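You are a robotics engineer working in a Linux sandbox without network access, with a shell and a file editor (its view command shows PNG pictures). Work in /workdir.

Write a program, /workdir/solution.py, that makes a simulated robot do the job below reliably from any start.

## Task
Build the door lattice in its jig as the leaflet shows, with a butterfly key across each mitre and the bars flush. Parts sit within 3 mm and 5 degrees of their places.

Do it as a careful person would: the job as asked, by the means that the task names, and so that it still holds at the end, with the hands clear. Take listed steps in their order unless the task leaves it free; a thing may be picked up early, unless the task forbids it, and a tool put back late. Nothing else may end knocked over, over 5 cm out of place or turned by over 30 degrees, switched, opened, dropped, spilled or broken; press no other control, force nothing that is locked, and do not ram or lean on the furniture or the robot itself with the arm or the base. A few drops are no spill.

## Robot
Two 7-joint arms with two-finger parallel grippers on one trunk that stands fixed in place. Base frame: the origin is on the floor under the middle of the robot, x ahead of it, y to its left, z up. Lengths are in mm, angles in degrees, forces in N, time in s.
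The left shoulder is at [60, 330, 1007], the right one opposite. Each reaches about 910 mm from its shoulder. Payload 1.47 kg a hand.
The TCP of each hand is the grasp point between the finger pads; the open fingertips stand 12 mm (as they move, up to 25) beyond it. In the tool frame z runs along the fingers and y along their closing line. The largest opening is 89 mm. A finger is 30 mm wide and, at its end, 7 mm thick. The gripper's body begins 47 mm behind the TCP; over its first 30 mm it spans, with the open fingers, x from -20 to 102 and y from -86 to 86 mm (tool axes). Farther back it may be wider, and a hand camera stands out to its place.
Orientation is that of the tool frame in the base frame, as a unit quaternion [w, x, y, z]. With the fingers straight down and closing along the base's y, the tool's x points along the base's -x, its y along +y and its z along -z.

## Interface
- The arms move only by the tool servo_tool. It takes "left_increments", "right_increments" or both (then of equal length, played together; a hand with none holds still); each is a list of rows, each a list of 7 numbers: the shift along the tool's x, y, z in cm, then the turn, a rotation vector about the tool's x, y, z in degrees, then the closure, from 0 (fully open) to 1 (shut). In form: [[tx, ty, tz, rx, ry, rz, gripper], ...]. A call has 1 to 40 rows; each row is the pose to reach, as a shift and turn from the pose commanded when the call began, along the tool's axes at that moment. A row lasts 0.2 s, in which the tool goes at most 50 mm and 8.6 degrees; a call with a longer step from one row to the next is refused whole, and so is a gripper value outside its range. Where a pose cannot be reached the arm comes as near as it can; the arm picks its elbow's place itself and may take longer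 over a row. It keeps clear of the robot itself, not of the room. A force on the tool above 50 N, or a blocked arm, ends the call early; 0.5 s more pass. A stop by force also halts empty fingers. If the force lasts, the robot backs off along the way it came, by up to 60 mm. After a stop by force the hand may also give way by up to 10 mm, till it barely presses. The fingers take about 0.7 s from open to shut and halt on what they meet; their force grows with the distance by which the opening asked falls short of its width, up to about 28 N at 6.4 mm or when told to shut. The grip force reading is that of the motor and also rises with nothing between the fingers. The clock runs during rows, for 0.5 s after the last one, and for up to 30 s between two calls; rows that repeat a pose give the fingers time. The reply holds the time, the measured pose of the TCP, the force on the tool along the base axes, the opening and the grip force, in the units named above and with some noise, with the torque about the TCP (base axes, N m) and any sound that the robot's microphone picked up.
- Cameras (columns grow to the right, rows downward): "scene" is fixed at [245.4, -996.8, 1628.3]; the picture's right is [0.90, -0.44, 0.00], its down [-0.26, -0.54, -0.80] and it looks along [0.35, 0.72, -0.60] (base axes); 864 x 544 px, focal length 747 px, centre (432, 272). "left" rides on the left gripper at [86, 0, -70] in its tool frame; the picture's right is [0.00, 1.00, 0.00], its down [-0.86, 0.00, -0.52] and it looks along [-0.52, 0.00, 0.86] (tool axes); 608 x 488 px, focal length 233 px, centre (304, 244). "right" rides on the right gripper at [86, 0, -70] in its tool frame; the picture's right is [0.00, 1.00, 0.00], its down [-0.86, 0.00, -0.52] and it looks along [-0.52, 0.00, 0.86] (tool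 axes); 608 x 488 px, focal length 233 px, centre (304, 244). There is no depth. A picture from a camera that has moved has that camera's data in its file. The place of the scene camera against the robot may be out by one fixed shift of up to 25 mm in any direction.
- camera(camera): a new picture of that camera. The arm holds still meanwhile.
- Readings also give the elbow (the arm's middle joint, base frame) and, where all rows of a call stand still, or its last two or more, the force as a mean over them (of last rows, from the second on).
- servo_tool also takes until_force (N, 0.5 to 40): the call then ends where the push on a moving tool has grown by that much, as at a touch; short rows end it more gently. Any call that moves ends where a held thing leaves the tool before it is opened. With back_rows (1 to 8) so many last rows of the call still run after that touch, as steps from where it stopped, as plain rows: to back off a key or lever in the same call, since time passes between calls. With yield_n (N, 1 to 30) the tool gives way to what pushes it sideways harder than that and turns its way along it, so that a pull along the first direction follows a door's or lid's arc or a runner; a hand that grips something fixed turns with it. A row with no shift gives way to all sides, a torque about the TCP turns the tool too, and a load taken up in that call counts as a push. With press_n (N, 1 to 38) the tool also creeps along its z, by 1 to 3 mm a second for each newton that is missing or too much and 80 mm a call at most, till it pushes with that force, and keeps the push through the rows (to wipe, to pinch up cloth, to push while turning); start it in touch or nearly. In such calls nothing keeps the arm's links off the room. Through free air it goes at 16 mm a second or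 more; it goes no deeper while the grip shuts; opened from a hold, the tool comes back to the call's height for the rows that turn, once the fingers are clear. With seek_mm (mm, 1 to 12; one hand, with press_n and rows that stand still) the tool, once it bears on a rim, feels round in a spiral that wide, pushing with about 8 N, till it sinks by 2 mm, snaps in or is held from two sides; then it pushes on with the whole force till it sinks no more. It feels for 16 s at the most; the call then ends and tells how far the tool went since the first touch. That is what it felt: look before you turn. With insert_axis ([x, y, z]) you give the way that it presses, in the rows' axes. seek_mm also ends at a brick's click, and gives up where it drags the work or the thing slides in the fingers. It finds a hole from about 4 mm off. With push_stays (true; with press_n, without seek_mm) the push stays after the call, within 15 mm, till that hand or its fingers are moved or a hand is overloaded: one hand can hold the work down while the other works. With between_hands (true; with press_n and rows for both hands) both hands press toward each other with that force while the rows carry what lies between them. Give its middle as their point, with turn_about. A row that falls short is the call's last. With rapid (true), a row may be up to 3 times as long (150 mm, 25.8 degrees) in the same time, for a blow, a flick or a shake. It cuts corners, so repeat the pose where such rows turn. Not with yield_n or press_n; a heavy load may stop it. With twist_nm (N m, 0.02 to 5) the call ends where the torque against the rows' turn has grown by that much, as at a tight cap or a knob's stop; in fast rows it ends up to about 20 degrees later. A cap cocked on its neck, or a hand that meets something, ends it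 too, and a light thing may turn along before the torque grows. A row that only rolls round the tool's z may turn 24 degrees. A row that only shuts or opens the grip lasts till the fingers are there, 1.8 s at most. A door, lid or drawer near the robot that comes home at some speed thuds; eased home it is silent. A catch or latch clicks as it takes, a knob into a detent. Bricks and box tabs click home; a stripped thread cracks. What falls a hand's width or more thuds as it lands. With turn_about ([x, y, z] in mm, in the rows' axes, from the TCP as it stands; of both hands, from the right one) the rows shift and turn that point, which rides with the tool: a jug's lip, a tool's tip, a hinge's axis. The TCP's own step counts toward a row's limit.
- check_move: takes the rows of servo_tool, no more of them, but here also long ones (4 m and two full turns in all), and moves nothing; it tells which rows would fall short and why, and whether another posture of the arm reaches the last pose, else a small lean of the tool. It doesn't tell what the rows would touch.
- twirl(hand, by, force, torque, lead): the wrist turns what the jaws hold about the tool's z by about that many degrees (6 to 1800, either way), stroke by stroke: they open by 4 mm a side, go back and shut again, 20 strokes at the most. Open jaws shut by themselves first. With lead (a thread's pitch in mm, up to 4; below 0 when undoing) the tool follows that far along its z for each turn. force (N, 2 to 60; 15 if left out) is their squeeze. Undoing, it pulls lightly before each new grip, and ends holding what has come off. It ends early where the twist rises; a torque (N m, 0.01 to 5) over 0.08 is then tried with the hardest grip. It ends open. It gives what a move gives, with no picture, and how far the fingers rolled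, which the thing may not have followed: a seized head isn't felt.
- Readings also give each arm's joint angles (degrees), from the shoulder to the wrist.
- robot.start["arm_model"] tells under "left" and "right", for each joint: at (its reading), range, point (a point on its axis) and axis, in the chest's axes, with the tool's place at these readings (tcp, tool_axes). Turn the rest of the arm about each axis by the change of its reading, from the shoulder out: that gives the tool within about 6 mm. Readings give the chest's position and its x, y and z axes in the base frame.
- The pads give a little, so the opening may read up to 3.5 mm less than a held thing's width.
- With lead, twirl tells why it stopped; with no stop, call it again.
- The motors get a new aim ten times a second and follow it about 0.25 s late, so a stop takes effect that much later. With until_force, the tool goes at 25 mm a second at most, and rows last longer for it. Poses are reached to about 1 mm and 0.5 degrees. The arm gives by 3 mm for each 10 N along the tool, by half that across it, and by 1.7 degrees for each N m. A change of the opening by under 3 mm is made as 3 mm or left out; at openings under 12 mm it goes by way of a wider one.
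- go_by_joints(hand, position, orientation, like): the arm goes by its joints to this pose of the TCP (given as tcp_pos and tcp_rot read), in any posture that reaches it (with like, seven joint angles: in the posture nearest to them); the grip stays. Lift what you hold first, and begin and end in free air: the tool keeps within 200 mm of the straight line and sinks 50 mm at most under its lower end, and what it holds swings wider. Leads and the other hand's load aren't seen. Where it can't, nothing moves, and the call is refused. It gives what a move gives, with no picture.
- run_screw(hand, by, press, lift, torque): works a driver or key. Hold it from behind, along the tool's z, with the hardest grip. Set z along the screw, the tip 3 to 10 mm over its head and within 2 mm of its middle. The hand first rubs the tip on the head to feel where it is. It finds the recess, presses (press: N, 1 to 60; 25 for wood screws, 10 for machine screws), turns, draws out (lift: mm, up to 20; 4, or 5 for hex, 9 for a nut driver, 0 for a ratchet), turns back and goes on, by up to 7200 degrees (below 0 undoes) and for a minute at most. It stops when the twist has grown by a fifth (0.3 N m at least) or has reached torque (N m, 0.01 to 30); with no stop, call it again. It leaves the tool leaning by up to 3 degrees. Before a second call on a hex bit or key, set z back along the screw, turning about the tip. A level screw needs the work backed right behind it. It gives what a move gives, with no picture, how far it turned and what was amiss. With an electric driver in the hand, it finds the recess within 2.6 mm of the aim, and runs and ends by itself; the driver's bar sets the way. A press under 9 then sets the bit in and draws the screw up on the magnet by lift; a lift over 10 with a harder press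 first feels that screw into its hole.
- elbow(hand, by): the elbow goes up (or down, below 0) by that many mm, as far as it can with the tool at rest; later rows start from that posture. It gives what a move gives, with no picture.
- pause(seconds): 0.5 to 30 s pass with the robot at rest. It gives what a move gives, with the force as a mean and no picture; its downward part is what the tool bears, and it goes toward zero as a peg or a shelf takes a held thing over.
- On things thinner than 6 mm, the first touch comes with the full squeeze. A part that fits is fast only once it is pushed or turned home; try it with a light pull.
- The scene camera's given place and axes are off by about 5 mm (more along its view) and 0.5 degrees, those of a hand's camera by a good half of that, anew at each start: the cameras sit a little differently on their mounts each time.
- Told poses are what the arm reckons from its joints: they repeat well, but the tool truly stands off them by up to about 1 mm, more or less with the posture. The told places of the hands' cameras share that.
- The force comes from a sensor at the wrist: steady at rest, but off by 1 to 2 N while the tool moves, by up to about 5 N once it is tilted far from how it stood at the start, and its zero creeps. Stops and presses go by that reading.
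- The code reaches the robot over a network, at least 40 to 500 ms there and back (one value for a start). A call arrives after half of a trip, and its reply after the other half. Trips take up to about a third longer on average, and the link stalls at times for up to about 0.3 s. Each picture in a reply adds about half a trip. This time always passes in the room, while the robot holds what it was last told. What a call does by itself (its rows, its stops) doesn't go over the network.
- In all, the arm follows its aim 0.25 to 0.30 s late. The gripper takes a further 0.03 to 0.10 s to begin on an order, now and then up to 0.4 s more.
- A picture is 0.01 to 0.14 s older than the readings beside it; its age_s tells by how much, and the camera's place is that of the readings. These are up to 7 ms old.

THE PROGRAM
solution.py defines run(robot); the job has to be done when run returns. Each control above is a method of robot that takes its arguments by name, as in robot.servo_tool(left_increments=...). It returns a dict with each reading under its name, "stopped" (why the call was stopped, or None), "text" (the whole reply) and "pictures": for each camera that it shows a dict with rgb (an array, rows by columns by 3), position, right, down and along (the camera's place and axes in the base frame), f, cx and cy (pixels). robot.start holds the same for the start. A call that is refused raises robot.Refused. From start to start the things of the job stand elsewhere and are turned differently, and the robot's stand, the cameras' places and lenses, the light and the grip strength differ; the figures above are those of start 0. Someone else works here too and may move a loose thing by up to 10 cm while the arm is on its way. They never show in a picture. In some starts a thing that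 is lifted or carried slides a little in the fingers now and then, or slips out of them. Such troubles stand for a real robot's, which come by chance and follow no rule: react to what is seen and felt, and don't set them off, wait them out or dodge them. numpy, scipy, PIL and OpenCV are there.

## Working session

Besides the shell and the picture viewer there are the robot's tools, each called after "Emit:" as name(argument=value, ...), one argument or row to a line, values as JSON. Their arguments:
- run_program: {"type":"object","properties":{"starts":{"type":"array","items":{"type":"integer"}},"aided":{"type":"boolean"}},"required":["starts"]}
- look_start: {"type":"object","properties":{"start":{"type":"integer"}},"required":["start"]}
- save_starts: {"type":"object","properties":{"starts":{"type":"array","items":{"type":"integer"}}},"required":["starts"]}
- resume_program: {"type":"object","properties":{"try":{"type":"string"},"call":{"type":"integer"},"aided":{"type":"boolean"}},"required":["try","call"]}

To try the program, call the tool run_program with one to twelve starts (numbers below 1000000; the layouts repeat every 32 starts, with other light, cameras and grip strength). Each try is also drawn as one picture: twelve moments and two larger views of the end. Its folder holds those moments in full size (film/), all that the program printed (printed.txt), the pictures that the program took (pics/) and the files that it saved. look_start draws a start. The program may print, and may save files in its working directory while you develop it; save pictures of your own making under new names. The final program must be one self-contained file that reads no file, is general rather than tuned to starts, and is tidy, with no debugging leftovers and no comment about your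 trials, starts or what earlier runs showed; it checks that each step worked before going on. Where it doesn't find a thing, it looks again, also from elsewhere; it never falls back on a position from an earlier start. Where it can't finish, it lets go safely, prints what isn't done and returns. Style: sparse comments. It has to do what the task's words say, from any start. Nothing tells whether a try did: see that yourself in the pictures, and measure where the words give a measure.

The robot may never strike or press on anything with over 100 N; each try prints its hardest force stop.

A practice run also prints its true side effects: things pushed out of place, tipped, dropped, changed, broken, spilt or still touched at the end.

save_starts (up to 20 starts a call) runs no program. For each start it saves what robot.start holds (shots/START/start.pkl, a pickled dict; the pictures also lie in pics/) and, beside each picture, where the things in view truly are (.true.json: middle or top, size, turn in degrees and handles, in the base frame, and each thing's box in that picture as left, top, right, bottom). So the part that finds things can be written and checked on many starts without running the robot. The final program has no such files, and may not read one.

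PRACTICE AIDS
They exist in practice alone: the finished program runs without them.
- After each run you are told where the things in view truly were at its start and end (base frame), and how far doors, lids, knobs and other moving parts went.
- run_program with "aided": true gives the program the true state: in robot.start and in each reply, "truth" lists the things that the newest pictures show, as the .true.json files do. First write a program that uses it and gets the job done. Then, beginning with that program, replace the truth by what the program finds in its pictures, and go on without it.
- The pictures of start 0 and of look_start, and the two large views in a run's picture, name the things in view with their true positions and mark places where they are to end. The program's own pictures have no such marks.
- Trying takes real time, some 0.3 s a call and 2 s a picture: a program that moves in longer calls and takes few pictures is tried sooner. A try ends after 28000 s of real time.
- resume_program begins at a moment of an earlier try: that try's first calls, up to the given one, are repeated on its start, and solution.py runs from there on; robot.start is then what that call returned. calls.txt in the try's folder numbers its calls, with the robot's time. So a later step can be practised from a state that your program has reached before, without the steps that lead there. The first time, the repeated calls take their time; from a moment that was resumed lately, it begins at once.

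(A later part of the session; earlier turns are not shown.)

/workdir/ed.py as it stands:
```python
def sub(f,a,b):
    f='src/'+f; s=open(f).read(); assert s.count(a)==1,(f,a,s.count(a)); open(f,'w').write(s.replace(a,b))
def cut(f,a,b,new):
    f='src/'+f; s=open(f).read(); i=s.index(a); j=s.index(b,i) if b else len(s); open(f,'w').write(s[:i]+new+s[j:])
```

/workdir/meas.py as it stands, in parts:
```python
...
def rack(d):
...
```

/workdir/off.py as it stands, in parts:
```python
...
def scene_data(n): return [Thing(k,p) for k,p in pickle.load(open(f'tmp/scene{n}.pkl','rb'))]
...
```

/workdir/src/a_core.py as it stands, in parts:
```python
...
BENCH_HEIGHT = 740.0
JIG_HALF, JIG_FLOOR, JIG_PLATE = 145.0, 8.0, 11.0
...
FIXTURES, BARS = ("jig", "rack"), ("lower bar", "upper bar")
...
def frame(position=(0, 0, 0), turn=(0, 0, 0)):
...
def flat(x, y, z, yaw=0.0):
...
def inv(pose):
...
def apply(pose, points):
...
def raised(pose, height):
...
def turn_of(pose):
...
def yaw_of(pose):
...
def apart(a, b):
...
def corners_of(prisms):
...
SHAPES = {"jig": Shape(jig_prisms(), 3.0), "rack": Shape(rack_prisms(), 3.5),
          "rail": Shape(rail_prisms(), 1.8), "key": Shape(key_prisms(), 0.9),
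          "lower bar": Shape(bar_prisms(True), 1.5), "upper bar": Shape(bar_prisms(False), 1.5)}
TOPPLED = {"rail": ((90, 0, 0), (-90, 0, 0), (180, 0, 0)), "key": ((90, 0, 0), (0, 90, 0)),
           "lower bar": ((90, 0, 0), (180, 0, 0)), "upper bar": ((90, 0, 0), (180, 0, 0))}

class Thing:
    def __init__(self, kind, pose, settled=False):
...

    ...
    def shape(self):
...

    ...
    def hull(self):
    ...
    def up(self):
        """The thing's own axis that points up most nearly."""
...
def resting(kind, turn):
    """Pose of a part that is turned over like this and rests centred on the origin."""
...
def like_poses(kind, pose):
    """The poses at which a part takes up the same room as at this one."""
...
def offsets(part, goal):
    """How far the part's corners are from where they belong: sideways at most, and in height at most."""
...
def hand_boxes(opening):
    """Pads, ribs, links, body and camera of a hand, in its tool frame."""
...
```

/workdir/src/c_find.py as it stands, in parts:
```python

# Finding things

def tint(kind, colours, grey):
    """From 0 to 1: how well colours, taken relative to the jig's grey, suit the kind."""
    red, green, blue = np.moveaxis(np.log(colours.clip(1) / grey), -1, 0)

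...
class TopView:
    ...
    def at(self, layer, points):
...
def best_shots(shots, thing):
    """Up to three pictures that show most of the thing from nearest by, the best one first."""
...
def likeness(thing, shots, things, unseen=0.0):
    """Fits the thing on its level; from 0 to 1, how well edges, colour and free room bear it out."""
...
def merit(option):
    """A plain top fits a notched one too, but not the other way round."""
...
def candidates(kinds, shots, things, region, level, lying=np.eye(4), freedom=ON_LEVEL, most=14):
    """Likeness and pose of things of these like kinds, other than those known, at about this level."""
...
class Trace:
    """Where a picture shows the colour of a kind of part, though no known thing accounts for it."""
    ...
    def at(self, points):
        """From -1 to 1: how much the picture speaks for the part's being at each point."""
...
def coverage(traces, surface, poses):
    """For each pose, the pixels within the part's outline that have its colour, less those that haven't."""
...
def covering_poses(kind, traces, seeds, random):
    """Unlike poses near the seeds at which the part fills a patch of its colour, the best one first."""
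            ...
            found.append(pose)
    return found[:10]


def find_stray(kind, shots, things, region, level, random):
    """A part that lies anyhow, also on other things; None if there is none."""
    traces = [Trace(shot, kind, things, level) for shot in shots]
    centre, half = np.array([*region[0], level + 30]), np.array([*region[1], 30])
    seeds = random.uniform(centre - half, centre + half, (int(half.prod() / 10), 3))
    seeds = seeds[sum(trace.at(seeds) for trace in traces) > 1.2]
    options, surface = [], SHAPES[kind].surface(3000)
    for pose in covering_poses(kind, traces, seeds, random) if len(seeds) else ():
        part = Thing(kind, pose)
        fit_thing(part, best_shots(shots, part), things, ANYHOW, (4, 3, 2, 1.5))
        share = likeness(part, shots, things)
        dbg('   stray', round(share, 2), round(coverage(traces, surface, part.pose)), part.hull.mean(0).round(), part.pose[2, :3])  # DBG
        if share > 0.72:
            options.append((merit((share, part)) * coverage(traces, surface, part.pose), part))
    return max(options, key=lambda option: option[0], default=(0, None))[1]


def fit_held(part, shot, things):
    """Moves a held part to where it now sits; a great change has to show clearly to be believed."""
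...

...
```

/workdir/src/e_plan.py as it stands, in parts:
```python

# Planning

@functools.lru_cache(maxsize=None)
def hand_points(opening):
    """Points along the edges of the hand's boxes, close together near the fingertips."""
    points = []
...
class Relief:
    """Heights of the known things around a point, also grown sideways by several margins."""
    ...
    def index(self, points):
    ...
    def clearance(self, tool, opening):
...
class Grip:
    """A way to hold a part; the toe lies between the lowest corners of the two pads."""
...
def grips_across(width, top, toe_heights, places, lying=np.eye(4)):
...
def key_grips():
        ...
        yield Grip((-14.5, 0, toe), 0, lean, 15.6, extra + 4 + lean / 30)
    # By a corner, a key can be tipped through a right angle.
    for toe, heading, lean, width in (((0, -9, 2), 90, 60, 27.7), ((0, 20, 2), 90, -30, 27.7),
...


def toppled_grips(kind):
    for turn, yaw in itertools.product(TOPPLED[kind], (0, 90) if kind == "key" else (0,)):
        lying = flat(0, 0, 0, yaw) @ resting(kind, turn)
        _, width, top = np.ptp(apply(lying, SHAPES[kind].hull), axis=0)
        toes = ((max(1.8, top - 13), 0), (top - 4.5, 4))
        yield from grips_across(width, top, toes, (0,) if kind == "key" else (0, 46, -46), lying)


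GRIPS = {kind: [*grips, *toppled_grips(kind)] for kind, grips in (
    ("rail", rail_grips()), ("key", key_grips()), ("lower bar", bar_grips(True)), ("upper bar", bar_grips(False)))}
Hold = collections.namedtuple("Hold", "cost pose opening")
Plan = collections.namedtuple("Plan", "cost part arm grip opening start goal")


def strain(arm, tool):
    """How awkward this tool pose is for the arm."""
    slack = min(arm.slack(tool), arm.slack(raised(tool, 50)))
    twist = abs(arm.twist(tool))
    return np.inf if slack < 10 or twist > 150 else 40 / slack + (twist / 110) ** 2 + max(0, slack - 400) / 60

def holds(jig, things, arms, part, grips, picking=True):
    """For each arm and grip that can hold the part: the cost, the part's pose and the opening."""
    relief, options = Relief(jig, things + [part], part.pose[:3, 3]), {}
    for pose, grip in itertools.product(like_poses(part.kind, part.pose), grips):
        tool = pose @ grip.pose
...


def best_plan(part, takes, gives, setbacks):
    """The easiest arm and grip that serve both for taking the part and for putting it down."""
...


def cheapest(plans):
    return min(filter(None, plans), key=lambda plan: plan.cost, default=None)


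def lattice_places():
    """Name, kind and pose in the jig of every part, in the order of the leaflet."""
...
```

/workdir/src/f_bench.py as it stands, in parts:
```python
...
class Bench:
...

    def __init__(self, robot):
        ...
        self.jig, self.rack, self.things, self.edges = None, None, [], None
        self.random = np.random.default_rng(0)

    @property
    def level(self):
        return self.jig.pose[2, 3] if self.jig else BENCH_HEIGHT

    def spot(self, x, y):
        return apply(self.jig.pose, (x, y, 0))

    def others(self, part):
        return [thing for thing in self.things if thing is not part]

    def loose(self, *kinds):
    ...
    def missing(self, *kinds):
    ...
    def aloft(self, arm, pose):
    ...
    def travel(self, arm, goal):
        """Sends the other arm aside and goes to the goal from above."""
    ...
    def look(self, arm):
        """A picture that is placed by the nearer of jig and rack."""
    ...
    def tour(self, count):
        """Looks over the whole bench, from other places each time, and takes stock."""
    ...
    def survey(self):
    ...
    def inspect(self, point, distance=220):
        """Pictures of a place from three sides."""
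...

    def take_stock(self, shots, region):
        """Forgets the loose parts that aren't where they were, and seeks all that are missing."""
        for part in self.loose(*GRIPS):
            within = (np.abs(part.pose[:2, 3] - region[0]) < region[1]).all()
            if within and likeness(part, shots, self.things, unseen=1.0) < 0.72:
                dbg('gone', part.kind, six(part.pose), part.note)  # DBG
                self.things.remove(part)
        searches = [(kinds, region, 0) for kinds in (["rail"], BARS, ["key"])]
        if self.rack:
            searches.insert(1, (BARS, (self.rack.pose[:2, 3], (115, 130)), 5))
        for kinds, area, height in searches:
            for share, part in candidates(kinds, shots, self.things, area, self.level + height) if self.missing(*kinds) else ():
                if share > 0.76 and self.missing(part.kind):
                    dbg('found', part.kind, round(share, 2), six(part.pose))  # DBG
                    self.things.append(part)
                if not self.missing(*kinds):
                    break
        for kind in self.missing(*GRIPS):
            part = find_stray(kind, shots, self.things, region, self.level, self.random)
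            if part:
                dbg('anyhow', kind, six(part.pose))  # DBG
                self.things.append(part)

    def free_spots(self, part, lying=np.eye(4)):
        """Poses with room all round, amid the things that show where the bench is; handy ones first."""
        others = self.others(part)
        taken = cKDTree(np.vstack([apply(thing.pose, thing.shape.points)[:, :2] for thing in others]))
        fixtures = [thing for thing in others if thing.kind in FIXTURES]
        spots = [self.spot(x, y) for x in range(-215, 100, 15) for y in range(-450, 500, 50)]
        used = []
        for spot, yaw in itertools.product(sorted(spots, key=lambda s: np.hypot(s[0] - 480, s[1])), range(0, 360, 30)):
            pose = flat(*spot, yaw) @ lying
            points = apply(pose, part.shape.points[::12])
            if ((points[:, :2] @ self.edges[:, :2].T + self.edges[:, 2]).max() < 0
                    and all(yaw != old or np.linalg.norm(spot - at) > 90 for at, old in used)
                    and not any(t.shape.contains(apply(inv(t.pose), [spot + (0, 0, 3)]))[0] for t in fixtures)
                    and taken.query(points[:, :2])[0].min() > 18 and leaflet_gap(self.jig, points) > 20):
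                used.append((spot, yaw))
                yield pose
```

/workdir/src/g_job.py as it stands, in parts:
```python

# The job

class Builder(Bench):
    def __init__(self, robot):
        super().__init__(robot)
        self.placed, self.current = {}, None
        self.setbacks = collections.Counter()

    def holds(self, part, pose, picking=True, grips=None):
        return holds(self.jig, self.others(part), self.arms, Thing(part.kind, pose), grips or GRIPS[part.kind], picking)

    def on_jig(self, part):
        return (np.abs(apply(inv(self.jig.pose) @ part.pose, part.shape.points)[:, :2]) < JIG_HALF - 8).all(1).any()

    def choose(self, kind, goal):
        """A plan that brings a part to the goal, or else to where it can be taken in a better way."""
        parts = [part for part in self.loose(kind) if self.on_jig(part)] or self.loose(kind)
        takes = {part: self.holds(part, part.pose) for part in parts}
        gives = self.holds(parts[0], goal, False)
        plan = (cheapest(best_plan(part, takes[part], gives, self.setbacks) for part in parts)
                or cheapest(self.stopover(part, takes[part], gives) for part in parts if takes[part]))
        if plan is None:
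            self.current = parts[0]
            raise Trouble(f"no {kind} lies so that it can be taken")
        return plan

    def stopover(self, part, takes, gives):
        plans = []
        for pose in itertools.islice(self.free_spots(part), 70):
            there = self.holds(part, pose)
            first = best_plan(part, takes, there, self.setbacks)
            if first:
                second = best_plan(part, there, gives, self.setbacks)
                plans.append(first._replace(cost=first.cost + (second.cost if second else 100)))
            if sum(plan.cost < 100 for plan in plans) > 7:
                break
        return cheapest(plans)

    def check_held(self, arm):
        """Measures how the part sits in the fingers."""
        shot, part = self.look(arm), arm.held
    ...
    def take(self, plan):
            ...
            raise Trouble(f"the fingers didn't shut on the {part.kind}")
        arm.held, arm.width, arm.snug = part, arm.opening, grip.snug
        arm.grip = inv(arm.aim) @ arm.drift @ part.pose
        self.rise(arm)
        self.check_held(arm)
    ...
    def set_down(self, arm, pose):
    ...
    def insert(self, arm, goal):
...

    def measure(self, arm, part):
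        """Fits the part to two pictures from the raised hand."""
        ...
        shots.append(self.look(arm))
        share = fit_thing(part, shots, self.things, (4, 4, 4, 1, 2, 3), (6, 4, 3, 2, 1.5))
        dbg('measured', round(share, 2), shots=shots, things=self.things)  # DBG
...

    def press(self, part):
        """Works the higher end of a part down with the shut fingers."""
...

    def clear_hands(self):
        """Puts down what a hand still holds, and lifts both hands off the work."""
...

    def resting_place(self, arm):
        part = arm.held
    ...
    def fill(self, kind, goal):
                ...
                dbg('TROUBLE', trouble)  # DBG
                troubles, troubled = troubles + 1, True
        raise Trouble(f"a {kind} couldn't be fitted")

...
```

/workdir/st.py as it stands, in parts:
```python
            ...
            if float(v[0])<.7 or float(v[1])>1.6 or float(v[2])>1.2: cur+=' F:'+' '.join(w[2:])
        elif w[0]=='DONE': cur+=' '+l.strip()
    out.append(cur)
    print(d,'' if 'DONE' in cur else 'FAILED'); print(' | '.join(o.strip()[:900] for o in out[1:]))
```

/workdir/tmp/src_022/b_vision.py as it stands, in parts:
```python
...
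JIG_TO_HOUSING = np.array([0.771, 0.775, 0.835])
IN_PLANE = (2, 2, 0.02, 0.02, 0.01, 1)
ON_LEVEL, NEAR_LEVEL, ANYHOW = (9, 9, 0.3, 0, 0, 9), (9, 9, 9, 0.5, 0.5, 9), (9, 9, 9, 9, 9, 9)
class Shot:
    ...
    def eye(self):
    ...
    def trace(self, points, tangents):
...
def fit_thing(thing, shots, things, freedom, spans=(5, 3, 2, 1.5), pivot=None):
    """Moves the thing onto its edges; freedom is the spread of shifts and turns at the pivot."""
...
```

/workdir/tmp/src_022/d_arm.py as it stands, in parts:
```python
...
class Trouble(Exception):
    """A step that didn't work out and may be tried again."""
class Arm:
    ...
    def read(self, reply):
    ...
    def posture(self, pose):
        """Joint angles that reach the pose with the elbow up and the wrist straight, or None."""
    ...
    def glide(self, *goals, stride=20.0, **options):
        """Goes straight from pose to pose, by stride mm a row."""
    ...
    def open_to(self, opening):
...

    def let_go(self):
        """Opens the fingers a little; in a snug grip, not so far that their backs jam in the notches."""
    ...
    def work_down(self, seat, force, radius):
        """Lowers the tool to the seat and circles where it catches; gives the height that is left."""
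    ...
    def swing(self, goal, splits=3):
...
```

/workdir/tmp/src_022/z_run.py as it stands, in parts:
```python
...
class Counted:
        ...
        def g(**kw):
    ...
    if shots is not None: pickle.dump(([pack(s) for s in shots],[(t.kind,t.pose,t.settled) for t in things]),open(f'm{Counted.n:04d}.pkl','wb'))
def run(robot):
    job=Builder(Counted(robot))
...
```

```bash
cd /workdir && python - <<'E'
from ed import *
cut('a_core.py','TOPPLED = {','class Thing','\n\n')
sub('c_find.py','return found[:10]','return found[:16]')
cut('c_find.py','def find_stray','def fit_held','''def find_stray(kind, shots, things, region, level, random):
    """Likeness and pose of what looks most like a part that lies anyhow, also on other things."""
    traces = [Trace(shot, kind, things, level) for shot in shots]
    centre, half = np.array([*region[0], level + 30]), np.array([*region[1], 30])
    seeds = random.uniform(centre - half, centre + half, (int(half.prod() / 10), 3))
    seeds = seeds[sum(trace.at(seeds) for trace in traces) > 1.2]
    options, surface = [(0.0, 0.0, None)], SHAPES[kind].surface(3000)
    for pose in covering_poses(kind, traces, seeds, random) if len(seeds) else ():
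        part = Thing(kind, pose)
        fit_thing(part, best_shots(shots, part), things, ANYHOW, (6, 4, 3, 2, 1.5))
        share = likeness(part, shots, things)
        options.append((merit((share, part)) * coverage(traces, surface, part.pose), share, part))
    return max(options, key=lambda option: (option[1] > CONVINCING, option[0]))[1:]


''')
sub('c_find.py','''# Finding things
''','''# Finding things

CONVINCING = 0.76

''')
cut('e_plan.py','''    # By a corner, a key''','GRIPS = {','''

def toppled_grips(kind):
    """Grips for a part that has fallen over; by a corner, a key can be tipped through a right angle."""
    if kind == "key":
        turns = [turn_of(frame(turn=(0, pitch, 0)) @ frame(turn=turn))
                 for turn in ((0, 0, 0), (0, 0, 90), (90, 0, 0)) for pitch in (0, 45, 90)]
        places, cost = (0,), 5
    else:
        turns, places, cost = ((90, 0, 0), (-90, 0, 0), (180, 0, 0)), (0, 46, -46), 0
    for turn in turns:
        lying = resting(kind, turn)
        _, width, top = np.ptp(apply(lying, SHAPES[kind].hull), axis=0)
        toes = ((max(1.8, top - 13), cost), (max(top / 2, top - 7), cost + 4))
        yield from grips_across(width, top, toes, places, lying)


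''')
sub('e_plan.py','''Plan = collections.namedtuple("Plan", "cost part arm grip opening start goal")''','''Plan = collections.namedtuple("Plan", "cost part arm grip opening start goal relay", defaults=[None])''')
sub('e_plan.py','''def cheapest(plans):''','''def hands_gap(tool, opening, other_tool, other_opening):
    points = apply(inv(other_tool) @ tool, hand_points(opening))[:, None]
    boxes = corners_of(hand_boxes(other_opening))
    return np.maximum(boxes.min(1) - points, points - boxes.max(1)).max(2).min()


@functools.lru_cache(maxsize=None)
def meeting(kind, giver, grip, taker, next_grip):
    """Strain and pose of a part in mid-air, as each arm takes it, where both can hold it; or None."""
    options = []
    for twin in like_poses(kind, np.eye(4)):
        tools = np.array([grip.pose, twin @ next_grip.pose])
        if hands_gap(tools[0], grip.width + PASSING_ROOM, tools[1], next_grip.width + PASSING_ROOM) < 25:
            continue
        roll = np.degrees(np.arctan2(-tools[:, 1, 2].sum(), -tools[:, 2, 2].sum()))
        for yaw, extra in itertools.product(range(0, 360, 30), (0, -15, 15)):
            pose = flat(*MEETING_POINT, yaw) @ frame(turn=(roll + extra, 0, 0))
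            giving, taking = pose @ tools
            if apply(giving - taking, (0, 0, -250))[1] * giver.sign > 200:
                options.append((strain(giver, giving) + strain(taker, taking) + abs(extra) / 50, pose, pose @ twin))
    for cost, pose, same in sorted(options, key=lambda option: option[0])[:3]:
        ends = [(arm, tool @ frame((0, 0, -back))) for back in (0, STAND_OFF)
                for arm, tool in ((giver, pose @ grip.pose), (taker, same @ next_grip.pose))]
        if cost < np.inf and all(arm.posture(tool) is not None for arm, tool in ends):
            return cost, pose, same
    return None


def relay_plan(part, takes, gives, setbacks):
    """The easiest way for one arm to take the part and for the other to put it down."""
    def costs(ways):
        return {way: hold.cost + way[1].cost + setbacks[way] for way, hold in ways.items() if not way[1].snug}

    firsts, seconds = costs(takes), costs(gives)
    pairs = {(a, b): firsts[a] + seconds[b] for a in firsts for b in seconds if a[0] is not b[0]}
    for first, second in sorted(pairs, key=pairs.get)[:600]:
        take, give, met = takes[first], gives[second], meeting(part.kind, *first, *second)
        if met and in_reach(first, take) and in_reach(second, give):
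            relay = Plan(0.0, part, *second, second[1].width + PASSING_ROOM, met[2], give.pose)
            return Plan(pairs[first, second] + met[0], part, *first, take.opening, take.pose, met[1], relay)
    return None


def cheapest(plans):''')
cut('e_plan.py','def best_plan','def hands_gap','''def in_reach(way, hold):
    arm, grip = way
    return arm.posture(hold.pose @ grip.pose) is not None


def best_plan(part, takes, gives, setbacks):
    """The easiest arm and grip that serve both for taking the part and for putting it down."""
    costs = {way: takes[way].cost + gives[way].cost + way[1].cost + setbacks[way] for way in takes if way in gives}
    for way in sorted(costs, key=costs.get)[:6]:
        if in_reach(way, takes[way]) and in_reach(way, gives[way]):
            return Plan(costs[way], part, *way, takes[way].opening, takes[way].pose, gives[way].pose)
    return None


''')
sub('e_plan.py','''# Planning
''','''# Planning

MEETING_POINT, PASSING_ROOM, STAND_OFF = (520, 0, BENCH_HEIGHT + 140), 18.0, 90.0

''')
cut('f_bench.py','    def take_stock','    def free_spots','''    def take_stock(self, shots, region):
        """Forgets the loose parts that aren't where they were, and seeks all that are missing."""
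        for part in self.loose(*GRIPS):
            within = (np.abs(part.pose[:2, 3] - region[0]) < region[1]).all()
            if within and likeness(part, shots, self.things, unseen=1.0) < CONVINCING - 0.04:
                dbg('gone', part.kind, six(part.pose), part.note)  # DBG
                self.things.remove(part)
        searches = [(kinds, region, 0) for kinds in (["rail"], BARS, ["key"])]
        if self.rack:
            searches.insert(1, (BARS, (self.rack.pose[:2, 3], (115, 130)), 5))
        for kinds, area, height in searches:
            found = candidates(kinds, shots, self.things, area, self.level + height)
            for share, part in found if self.missing(*kinds) else ():
                if share > CONVINCING and self.missing(part.kind):
                    dbg('found', part.kind, round(share, 2), six(part.pose))  # DBG
                    self.things.append(part)
                if not self.missing(*kinds):
                    break
        self.glimpse = None
        for kind in self.missing(*GRIPS)[::-1]:
            share, part = find_stray(kind, shots, self.things, region, self.level, self.random)
            if part: dbg('anyhow', kind, round(share, 2), six(part.pose))  # DBG
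            if share > CONVINCING:
                self.things.append(part)
            elif part:
                self.glimpse = part

    def search(self, kind, last_seen, count):
        """Looks where a part last was, then where something like it shows, then over the whole bench."""
        self.glimpse = last_seen
        for everywhere in (False, False, True, False):
            if everywhere:
                self.tour(count)
            elif self.glimpse:
                point = self.glimpse.pose[:2, 3]
                self.take_stock(self.inspect(point, 200 + 25 * (count % 3)), (point, (260, 260)))
            if not self.missing(kind):
                return

    def on_bench(self, points):
        """Whether the points lie amid the things that showed where the bench is."""
        return (points[:, :2] @ self.edges[:, :2].T + self.edges[:, 2]).max() < 0

''')
sub('f_bench.py','''            if ((points[:, :2] @ self.edges[:, :2].T + self.edges[:, 2]).max() < 0
''','''            if (self.on_bench(points)
''')
sub('f_bench.py','''"""Poses with room all round, amid the things that show where the bench is; handy ones first."""''','''"""Poses on the bench with room all round, the handy ones first."""''')
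sub('f_bench.py','self.random = np.random.default_rng(0)','self.glimpse, self.random = None, np.random.default_rng(0)')
sub('a_core.py','''    @property
    def plain(self):''','''    @property
    def tip(self):
        """The turn that lays the upright part on the face on which it now lies."""
        x, y, z = self.up
        return (180, 0, 0) if z < 0 and self.kind != "key" else (90 * y, -90 * x, 0)

    @property
    def plain(self):''')
sub('b_vision.py','IN_PLANE = (2, 2, 0.02, 0.02, 0.01, 1)','IN_PLANE, IN_SEAT = (2, 2, 0.02, 0.02, 0.01, 1), (4, 4, 4, 1, 2, 3)')
s=open('src/g_job.py').read()
def part(a,b): return s[s.index(a):s.index(b)]
open('src/g_job.py','w').write('''

# Handling parts

class Handler(Bench):
    """Takes, carries and puts down parts."""

'''+part('    def check_held','    def measure')+'''    def hand_over(self, giver, pose, plan):
        """Holds the part out at the pose, where the other arm takes it as planned."""
        taker, part = plan.arm, plan.part
        self.travel(giver, giver.bias @ pose @ inv(giver.grip))
        taker.open_to(plan.opening)
        stand_off = taker.bias @ plan.start @ plan.grip.pose @ frame((0, 0, -STAND_OFF))
        taker.swing(stand_off)
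        taker.glide(stand_off @ frame((0, 0, STAND_OFF - 35)), stride=5, until_force=4)
        seen = Thing(part.kind, plan.start)
        shot = self.look(taker)
        share = fit_thing(seen, [shot], [], (2, 2, 2, 0.5, 1, 1), (7, 5, 3, 2, 1.5))
        dbg('offered', round(share, 2), six(inv(plan.start) @ seen.pose), shot=shot, things=[self.jig, seen])  # DBG
        if share > 0.3 and not taker.glide(taker.drift @ seen.pose @ plan.grip.pose, stride=4, until_force=4):
            taker.open_to(0)
        dbg('passed', taker.opening, taker.force)  # DBG
        if abs(taker.opening - plan.grip.width) > 3:
            taker.open_to(plan.opening)
            taker.glide(stand_off)
            raise Trouble(f"the {part.kind} couldn't be passed to the other hand")
        giver.held = None
        giver.open_to(giver.width + PASSING_ROOM)
        giver.glide(giver.aim @ frame((0, 0, -STAND_OFF)), stride=10)
        taker.open_to(0)
        part.pose = seen.pose
        taker.hold(part, False)

'''+part('    def measure','    def press').replace('(4, 4, 4, 1, 2, 3)','IN_SEAT')+'''    def point_at(self, point):
        """Brings shut fingers over what lies at a point; gives the arm and its pose in touch with that."""
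        relief = Relief(self.jig, self.things, point)
        top = (*point[:2], relief.heights[relief.index(point)])
        tips = [Grip(top, heading, lean, 0, lean / 40) for heading in range(0, 360, 30) for lean in (10, 25, 40)]
        costs = {(arm, tip): strain(arm, tip.pose) + tip.cost for tip in tips for arm in self.arms
                 if relief.clearance(raised(tip.pose, 3), 0)}
        for arm, tip in sorted(costs, key=costs.get)[:6]:
            if arm.posture(tip.pose) is not None:
                self.travel(arm, self.aloft(arm, arm.bias @ tip.pose))
                self.look(arm)
                arm.open_to(0)
                return arm, arm.drift @ tip.pose
        raise Trouble("a part is out of the fingers' reach")

    def press(self, part):
        """Works the higher end of a part down with the shut fingers, and measures the part anew."""
        rise = part.pose[2, 0] * part.shape.high[0]
        along = np.sign(rise) * 46 * (abs(rise) > 0.5 and part.kind != "key")
        arm, touch = self.point_at(part.hull.mean(0) + along * part.pose[:3, 0])
        left = arm.work_down(raised(touch, -12), 12, 1.5)
        dbg('pressed', left - 12)  # DBG
        if fit_thing(part, self.inspect(part.pose[:3, 3], 200), self.things, IN_SEAT, (6, 4, 3, 2, 1.5)) < 0.45:
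            raise Trouble(f"the {part.kind} has moved under the fingers")

    def drag(self, part):
        """Draws a part that is hemmed in to where it can be taken, with shut fingers on its top."""
        others = self.others(part)
        relief = Relief(self.jig, others, part.pose[:3, 3])
        points = apply(part.pose, part.shape.points - 2 * part.shape.outward)

        def hindrance(shift):
            path = points + np.linspace(0.1, 1, 10)[:, None, None] * shift
            blocked = (relief.heights[relief.index(path)] > path[..., 2]).mean()
            return blocked + np.linalg.norm(shift) / 5000 + (not self.on_bench(path[-1].mean(0)[None]))

        shifts = [flat(0, 0, 0, yaw)[:3, 0] * length for yaw in range(0, 360, 20) for length in (20, 35, 55)]
        for shift in sorted(shifts, key=hindrance)[:24]:
            if holds(self.jig, others, self.arms, Thing(part.kind, frame(0.8 * shift) @ part.pose)):
                arm, touch = self.point_at(part.hull.mean(0))
                dbg('drag', shift)  # DBG
                if arm.glide(raised(touch, -20), stride=2, until_force=3):
                    arm.glide(frame(shift) @ arm.aim, stride=3, until_force=12)
                part.pose = frame(shift) @ part.pose
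                return
        raise Trouble(f"the {part.kind} lies so that it can't be taken")

    def resting_place(self, arm):
        """Where the held part can be put down: on a face if the hand allows, else as it is."""
        part = arm.held
        part.pose = arm.pose @ arm.grip
        for turn in (part.tip, turn_of(part.pose)):
            poses = (pose for pose in self.free_spots(part, turn) if strain(arm, pose @ inv(arm.grip)) < 1.2)
            for pose in itertools.islice(poses, 25):
                tool, relief = pose @ inv(arm.grip), Relief(self.jig, self.others(part), pose[:3, 3])
                if relief.clearance(raised(tool, 4), arm.width + 6) > 2 and arm.posture(tool) is not None:
                    return pose
        raise Trouble(f"there is no room to put the {part.kind} down")

'''+part('    def clear_hands','    def resting_place')+'''
# The job

class Builder(Handler):
    def __init__(self, robot):
        super().__init__(robot)
        self.placed, self.amiss, self.current = {}, [], None
        self.setbacks, self.presses = collections.Counter(), collections.Counter()

    def holds(self, part, pose, picking=True):
        return holds(self.jig, self.others(part), self.arms, Thing(part.kind, pose), picking)

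    def on_jig(self, part):
        points = apply(inv(self.jig.pose) @ part.pose, part.shape.points)
        return (np.abs(points[:, :2]) < JIG_HALF - 8).all(1).any()

    def choose(self, parts, goal):
        """A plan that brings one of the parts to the goal, or else to where it can be taken in a better way."""
        takes = {part: self.holds(part, part.pose) for part in parts}
        gives = self.holds(parts[0], goal, False)
        return (cheapest(best_plan(part, takes[part], gives, self.setbacks) for part in parts)
                or cheapest(self.stopover(part, takes[part], gives) for part in parts if takes[part]))

    def stopover(self, part, takes, gives):
        """A plan that leaves the part on the bench, if it can a quarter turn nearer to upright."""
        for turn in dict.fromkeys([(90, 0, 0) if part.tip == (180, 0, 0) else (0, 0, 0), part.tip]):
            plans = []
            for pose in itertools.islice(self.free_spots(part, turn), 24 if any(turn) else 70):
                there = self.holds(part, pose)
                first = best_plan(part, takes, there, self.setbacks)
                if not first and turn != part.tip and part.kind != "key":
                    first = relay_plan(part, takes, there, self.setbacks)
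                if first:
                    second = best_plan(part, there, gives, self.setbacks)
                    plans.append(first._replace(cost=first.cost + (second.cost if second else 100)))
                if sum(plan.cost < 100 for plan in plans) > 7:
                    break
            if plans:
                return cheapest(plans)
        return None

    def bring(self, kind, goal):
        """Moves a part to the goal, or a step toward it; one that lies on the jig comes first."""
        parts = [part for part in self.loose(kind) if self.on_jig(part)] or self.loose(kind)
        plan = self.choose(parts, goal)
        self.current = plan.part if plan else parts[0]
        if plan is None:
            self.drag(self.current)
            raise Trouble(f"the {kind} had to be dragged clear")
        dbg('==', kind, plan.arm.side, plan.grip.note, plan.opening, round(plan.cost, 1), six(plan.start), six(plan.goal), plan.relay and plan.relay.grip.note)  # DBG
        self.presses[plan.part] = 0
        self.setbacks[plan.arm, plan.grip] += 0.7
        self.take(plan)
        if plan.relay:
            self.hand_over(plan.arm, plan.goal, plan.relay)
            plan = plan.relay
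        if offsets(Thing(kind, plan.goal), goal)[0] < 1:
            self.insert(plan.arm, plan.goal)
            self.measure(plan.arm, plan.part)
        else:
            self.set_down(plan.arm, plan.goal)

    def step(self, name):
        """Does the next thing that the named place needs."""
        kind, goal = PLACES[name].kind, self.jig.pose @ PLACES[name].pose
        if not self.loose(kind):
            raise Trouble(f"no {kind} is to be seen")
        part = min(self.loose(kind), key=lambda part: offsets(part, goal))
        sideways, height = offsets(part, goal)
        if sideways < 30: dbg('OFFSETS', round(sideways, 2), round(height, 2), six(inv(goal) @ min(like_poses(kind, part.pose), key=lambda p: apart(p, goal)[1])))  # DBG
        leeway = 0.5 if self.presses[part] else 0.0
        if sideways < 2.1 + leeway and height < 1.7 + leeway:
            part.pose, part.settled = flat(*part.hull.mean(0)[:2], goal[2, 3], yaw_of(part.pose)), True
            self.placed[name] = part
            self.setbacks.clear()
        elif sideways < 4 and self.presses[part] < 2:
            self.current = part
            self.presses[part] += 1
            self.press(part)
        else:
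            self.bring(kind, goal)

    def review(self, kind):
        """Measures all that is built; a key or a part of this kind that doesn't sit right is loose again."""
        shots, self.amiss = self.inspect(self.spot(0, 0), 250), []
        for name, part in list(self.placed.items()):
            seen = Thing(part.kind, part.pose)
            share = fit_thing(seen, shots, self.others(part), IN_SEAT, (4, 3, 2, 1.5))
            dbg('FINAL', name, round(share, 2), np.round(offsets(seen, self.jig.pose @ PLACES[name].pose), 2))  # DBG
            if share < 0.45 or max(offsets(seen, self.jig.pose @ PLACES[name].pose)) > 2.8:
                self.amiss.append(name)
                if part.kind in (kind, "key"):
                    part.pose, part.settled = seen.pose, False
                    del self.placed[name]
        if any(name not in self.placed for name in self.amiss):
            self.take_stock(shots, (self.spot(0, 0)[:2], (200, 200)))

    def recover(self, kind, count):
        """Frees the hands and finds out how things lie after a step has gone wrong."""
        self.clear_hands()
        if self.current in self.loose(*GRIPS):
            self.things.remove(self.current)
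        self.search(kind, self.current, count)
        if self.placed and self.current and self.on_jig(self.current):
            self.review(kind)

    def complete(self, names):
        """Fills the named places in their order, and makes sure of them."""
        troubles, troubled = [], False
        for _ in range(60):
            name = next((name for name in names if name not in self.placed), None)
            if name != getattr(self, 'told', 0): self.told = name; dbg('#####', name or 'review')  # DBG
            kind = PLACES[name or names[-1]].kind
            try:
                if troubled:
                    self.recover(kind, len(troubles))
                    troubled = False
                elif name:
                    self.step(name)
                else:
                    self.review(kind)
                    if len(self.placed) == len(names):
                        return
            except Trouble as trouble:
                dbg('TROUBLE', trouble)  # DBG
                troubles, troubled = troubles + [trouble], True
                if len(troubles) > 12:
                    raise
        raise Trouble(f"the {kind}s don't come to sit right")

    def build(self):
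        self.survey()
        for count in range(4, len(PLACES) + 1, 4):
            self.complete(list(PLACES)[:count])

    def withdraw(self):
        for action in (self.clear_hands, self.clear_hands, *(functools.partial(self.park, a) for a in self.arms)):
            with contextlib.suppress(Trouble):
                action()


def run(robot):
    builder = Builder(robot)
    try:
        builder.build()
    except Trouble as trouble:
        print(f"Stopped: {trouble}.")
    builder.withdraw()
    undone = [name for name in PLACES if name not in builder.placed or name in builder.amiss]
    print(f"Not done: {', '.join(undone)}." if undone else "The lattice is built.")
''')
sub('g_job.py','''        arm.held, arm.width, arm.snug = part, arm.opening, grip.snug
        arm.grip = inv(arm.aim) @ arm.drift @ part.pose
''','''        arm.hold(part, grip.snug)
''')
sub('g_job.py','''        troubles, troubled = [], False''','''        troubles, troubled = 0, False''')
sub('g_job.py','self.recover(kind, len(troubles))','self.recover(kind, troubles)')
sub('g_job.py','''troubles + [trouble], True
                if len(troubles) > 12:''','''troubles + 1, True
                if troubles > 12:''')
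sub('d_arm.py','''    def let_go(self):''','''    def hold(self, part, snug):
        """Notes that the fingers have shut on the part."""
        self.held, self.width, self.snug = part, self.opening, snug
        self.grip = inv(self.aim) @ self.drift @ part.pose
        if self.opening < 3:
            raise Trouble(f"the {part.kind} slipped out of the fingers")

    def let_go(self):''')
sub('e_plan.py','def holds(jig, things, arms, part, grips, picking=True):','def holds(jig, things, arms, part, picking=True):')
sub('e_plan.py','itertools.product(like_poses(part.kind, part.pose), grips)','itertools.product(like_poses(part.kind, part.pose), GRIPS[part.kind])')
open('src/e_plan.py','a').write('''

PLACES = {name: Thing(kind, pose) for name, kind, pose in lattice_places()}
''')
sub('f_bench.py','def free_spots(self, part, lying=np.eye(4)):','def free_spots(self, part, turn):')
sub('f_bench.py','''        others = self.others(part)
        taken''','''        others, lying = self.others(part), resting(part.kind, turn)
        taken''')
cut('z_run.py','def run(robot):',None,'''real_run=run
def run(robot):
    try: real_run(Counted(robot)); print('END', Counted.n, Counted.clock)
    except Exception: print(traceback.format_exc())
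''')
E
sed -i "s/elif w\[0\]=='DONE': cur+=' '+l.strip()/elif w[0] in ('DONE','END','The','Not','Stopped:','Traceback'): cur+=' '+l.strip()\n        elif w[1] in ('anyhow','offered','passed','drag','INJECT'): cur+=' {'+' '.join(w[:6 if w[1]=='anyhow' else 3])+'}'/; s/'' if 'DONE' in cur/'' if 'DONE' in cur or 'is built' in cur/" st.py; sh mk.sh; cat t3.py
```

```text
from off import *
for n in map(int,sys.argv[1:]):
    T=scene_data(n); job=Builder(FakeRobot); job.things=T; job.jig,job.rack=T[:2]; T[0].settled=T[1].settled=True
    job.edges=ConvexHull(np.vstack([t.hull[:,:2] for t in T])).equations
    t=time.time(); out=[]
    for name,kind,pl in lattice_places():
        goal=job.jig.pose@pl
        for k in range(4):
            try: b=job.choose(kind,goal)
            except Exception as e: out.append(f'[{name}: {e!r}]'); break
            b.part.pose=b.goal; fin=apart(b.goal,goal)[0]<1
            out.append(f'{b.arm.side[0].upper()}{b.grip.width:.0f}/{b.grip.note[2]}:{b.cost:.0f}'+('' if fin else f'>>{six(inv(job.jig.pose)@b.goal)[[0,1,5]].round()}'))
            if fin: b.part.settled=True; break
    print(n,job.jig.pose[:2,3].round(),' '.join(out),f'{time.time()-t:.0f}s',flush=True)
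```

```bash
cd /workdir && python - <<'E'
from ed import *
sub('a_core.py','''if z < 0 and self.kind != "key" else''','if z < 0 else')
sub('g_job.py','''        for turn in dict.fromkeys([(90, 0, 0) if part.tip == (180, 0, 0) else (0, 0, 0), part.tip]):
''','''        upside_down = part.up[2] < 0 and part.kind != "key"
        for turn in dict.fromkeys([(90 if upside_down else 0, 0, 0), part.tip]):
''')
E
cat > t3.py <<'E'
from off import *
def setup(n):
    T=scene_data(n); job=Builder(FakeRobot); job.things=T; job.jig,job.rack=T[:2]; T[0].settled=T[1].settled=True
    job.edges=ConvexHull(np.vstack([t.hull[:,:2] for t in T])).equations
    return job
def chain(job,parts,goal):
    out=[]
    for k in range(5):
        b=job.choose(parts,goal)
        if not b: out.append('NONE'); break
        o=f'{b.arm.side[0].upper()}{b.grip.width:.0f}/{b.grip.note[2]}:{b.cost:.0f}'
        if b.relay: o+=f'~{six(b.goal)[3:].round()}{b.relay.grip.width:.0f}/{b.relay.grip.note[2]}'; b=b.relay
        b.part.pose=b.goal; fin=offsets(b.part,goal)[0]<1
        out.append(o+('' if fin else f'>>{six(inv(job.jig.pose)@b.goal)[[0,1]].round()}'))
        if fin: b.part.settled=True; break
    else: out.append('LOOP')
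    return ' '.join(out)
if __name__=='__main__':
  for n in map(int,sys.argv[1:]):
    job=setup(n); t=time.time()
    print(n,job.jig.pose[:2,3].round(),*[chain(job,job.loose(p.kind),job.jig.pose@p.pose) for p in PLACES.values()],f'{time.time()-t:.0f}s',flush=True)
E
cat > t12.py <<'E'
from t3 import *
n=int(sys.argv[1]); job=setup(n); rng=np.random.default_rng(n)
for i,(name,p) in enumerate(PLACES.items()):
    goal=job.jig.pose@p.pose; part=job.loose(p.kind)[0]
    turn=[(90,0,0),(-90,0,0),(0,90,0) if p.kind=='key' else (180,0,0),(90,0,0)][i%4]
    pose=flat(*job.spot(*rng.uniform((-170,-150),(90,150))),rng.uniform(0,360))@resting(p.kind,turn)
    r=Relief(job.jig,job.others(part),pose[:3,3]); part.pose=raised(pose,r.heights[r.index(apply(pose,part.shape.points))].max()-job.level)
    t=time.time(); print(name,turn,six(inv(job.jig.pose)@part.pose)[:3].round(),chain(job,[part],goal),f'{time.time()-t:.0f}s',flush=True)
    part.pose,part.settled=goal,True
E
export OMP_NUM_THREADS=1; (timeout 570 python t12.py 0 > tmp/a.txt 2>&1 & timeout 570 python t12.py 5 > tmp/b.txt 2>&1; wait); cat tmp/a.txt tmp/b.txt
```

```text
near rail (90, 0, 0) [ -7. -58.  33.] L22/30:103>>[ 55. 461.] L22/30:102>>[ 55. 461.] L22/30:102>>[ 55. 461.] L22/30:102>>[ 55. 461.] L22/30:102>>[ 55. 461.] LOOP 4s
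right rail (-90, 0, 0) [-171.   85.   46.] R22/20:9~[-45.   0.   0.]32/20>>[ -5. 400.] L32/30:2 1s
far rail (180, 0, 0) [-12.  69.  52.] R32/30:106~[  0. 165.  72.]22/20>>[-45. 290.] L22/20:102>>[-20. 339.] L22/20:102>>[-20. 339.] L22/20:102>>[-20. 339.] L22/20:102>>[-20. 339.] LOOP 12s
left rail (90, 0, 0) [ 73. 106.  46.] L22/20:11~[ 51. -51. -79.]32/40>>[-65. 250.] L32/20:2 3s
far left key (90, 0, 0) [  61. -141.   38.] R28/20:17>>[-170. -200.] L28/40:6 1s
far right key (-90, 0, 0) [-126.  117.   38.] L28/40:8 0s
near left key (0, 90, 0) [-100.  -25.   44.] L16/40:9 0s
near right key (90, 0, 0) [-131.   46.   38.] R28/40:6 0s
lower bar 1 (90, 0, 0) [-10. -26.  34.] R31/45:10 0s
lower bar 2 (-90, 0, 0) [78. 61. 43.] R18/40:12~[-19.  19. -89.]8/20>>[-80. 200.] L8/30:3 1s
lower bar 3 (180, 0, 0) [  9. -33.  48.] R8/20:106~[-135.   -0.   -0.]18/20>>[-117.  245.] R18/40:9~[  24.  -41. -114.]8/20>>[-80. 200.] L8/20:2 5s
lower bar 4 (90, 0, 0) [ 9.  4. 34.] L18/20:9~[24. 24. 88.]8/20>>[-185. -100.] L8/20:2 1s
upper bar 1 (90, 0, 0) [-40. 125.  34.] L18/10:8~[46.  0.  0.]8/20>>[-185. -100.] L8/20:2 1s
upper bar 2 (-90, 0, 0) [-69.  25.  43.] L18/20:9~[-47. -47.  81.]8/20>>[-185. -100.] L8/20:2 1s
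upper bar 3 (180, 0, 0) [-15. -49.  48.] L8/20:106~[  -0. -166.   69.]18/20>>[-179. -300.] R18/20:8~[24. 24. 88.]8/20>>[-80. 200.] L8/20:2 6s
upper bar 4 (90, 0, 0) [ 68. -88.  34.] R18/30:8~[  0.  65. 168.]8/20>>[-170.   -0.] L8/20:2 1s
near rail (90, 0, 0) [40. 81. 33.] R22/20:7~[ 47. -47. -81.]32/20>>[ 25. 400.] L32/20:2 1s
right rail (-90, 0, 0) [ -88. -126.   46.] R22/20:8~[-24.  24. -88.]32/20>>[-35. 250.] L32/20:2 2s
far rail (180, 0, 0) [ -64. -136.   52.] R32/20:106~[91. 91. 52.]22/20>>[-50. 189.] L22/20:10~[24. 24. 88.]32/20>>[-125.  250.] R32/20:5 5s
left rail (90, 0, 0) [79. 47. 46.] R22/20:8~[24. 24. 88.]32/20>>[-50. 200.] L32/20:1 2s
far left key (90, 0, 0) [-52. 149.  25.] L28/20:13>>[-185.    0.] L28/20:4 1s
far right key (-90, 0, 0) [ 50. -24.  19.] R28/20:15>>[-185.    0.] R28/20:3 1s
near left key (0, 90, 0) [  14. -129.   44.] L16/40:10 0s
near right key (90, 0, 0) [-103.  122.   47.] R28/40:6 0s
lower bar 1 (90, 0, 0) [ -2. 112.  34.] R18/20:9~[24. 24. 88.]8/20>>[-80. 200.] L8/20:2 3s
lower bar 2 (-90, 0, 0) [ 64. 103.  43.] L31/45:9 0s
lower bar 3 (180, 0, 0) [  14. -150.   35.] R8/20:105~[  0. 166.  69.]18/20>>[-91. 242.] L18/20:8~[24. 24. 88.]8/20>>[-95. 200.] R8/20:2 6s
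lower bar 4 (90, 0, 0) [-64. -93.  34.] L18/20:8~[-24.  24. -88.]8/20>>[-95. 200.] R8/20:2 2s
upper bar 1 (90, 0, 0) [ 32. -50.  34.] R18/20:8~[24. 24. 88.]8/20>>[-170.   -0.] L8/20:1 2s
upper bar 2 (-90, 0, 0) [  3. -18.  34.] L18/20:8~[-24.  24. -88.]8/20>>[-95. 200.] R8/20:2 2s
upper bar 3 (180, 0, 0) [-109.  -54.   48.] L8/20:105~[135.   0.   0.]18/20>>[-194.    0.] R18/20:8~[-24.  24. -88.]8/20>>[-80. 200.] L8/20:1 6s
upper bar 4 (90, 0, 0) [-47.   3.  34.] R18/20:8~[24. 24. 88.]8/20>>[-80. 200.] L8/20:1 2s
```

```bash
cd /workdir && python - <<'E'
from ed import *
sub('e_plan.py','sorted(pairs, key=pairs.get)[:600]','sorted(pairs, key=pairs.get)')
sub('e_plan.py','''        if hands_gap(tools[0], grip.width + PASSING_ROOM, tools[1], next_grip.width + PASSING_ROOM) < 25:
''','''        if (np.ptp(tools[:, 0, 3]) < 40
                or hands_gap(tools[0], grip.width + PASSING_ROOM, tools[1], next_grip.width + PASSING_ROOM) < 25):
''')
sub('g_job.py','(second.cost if second else 100)','(second.cost if second else 100 + 500 / len(there))')
E
cat > tmp/q.py <<'E'
import sys; sys.path.insert(0,'.')
from t3 import *
job=setup(0); rng=np.random.default_rng(0); part=job.loose('rail')[0]
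pose=flat(*job.spot(*rng.uniform((-170,-150),(90,150))),rng.uniform(0,360))@resting('rail',(90,0,0)); part.pose=raised(pose,11); print(yaw_of(pose))
tk=job.holds(part,part.pose); print(len(tk),sorted({(a.side[0],round(g.note[0][0]/46),g.note[1],g.note[2]) for a,g in tk}))
for pose in list(itertools.islice(job.free_spots(part,(0,0,0)),70))[:14]:
    th=job.holds(part,pose); t=time.time(); r=relay_plan(part,tk,th,job.setbacks); print(six(pose)[[0,1,5]].round(),len(th),r and r.cost,round(time.time()-t,1))
E
python tmp/q.py
```

```text
14.750468617030087
44 [('l', -1, 0, 10), ('l', -1, 0, 20), ('l', -1, 0, 30), ('l', -1, 0, 40), ('l', 0, 0, 10), ('l', 0, 0, 20), ('l', 0, 0, 30), ('l', 0, 0, 40), ('l', 1, 0, 20), ('l', 1, 0, 30), ('l', 1, 0, 40), ('r', -1, 0, 10), ('r', -1, 0, 20), ('r', -1, 0, 30), ('r', -1, 0, 40), ('r', 0, 0, 10), ('r', 0, 0, 20), ('r', 0, 0, 30), ('r', 0, 0, 40), ('r', 1, 0, 20), ('r', 1, 0, 30), ('r', 1, 0, 40)]
[746. 530.   0.] 59 None 1.1
```

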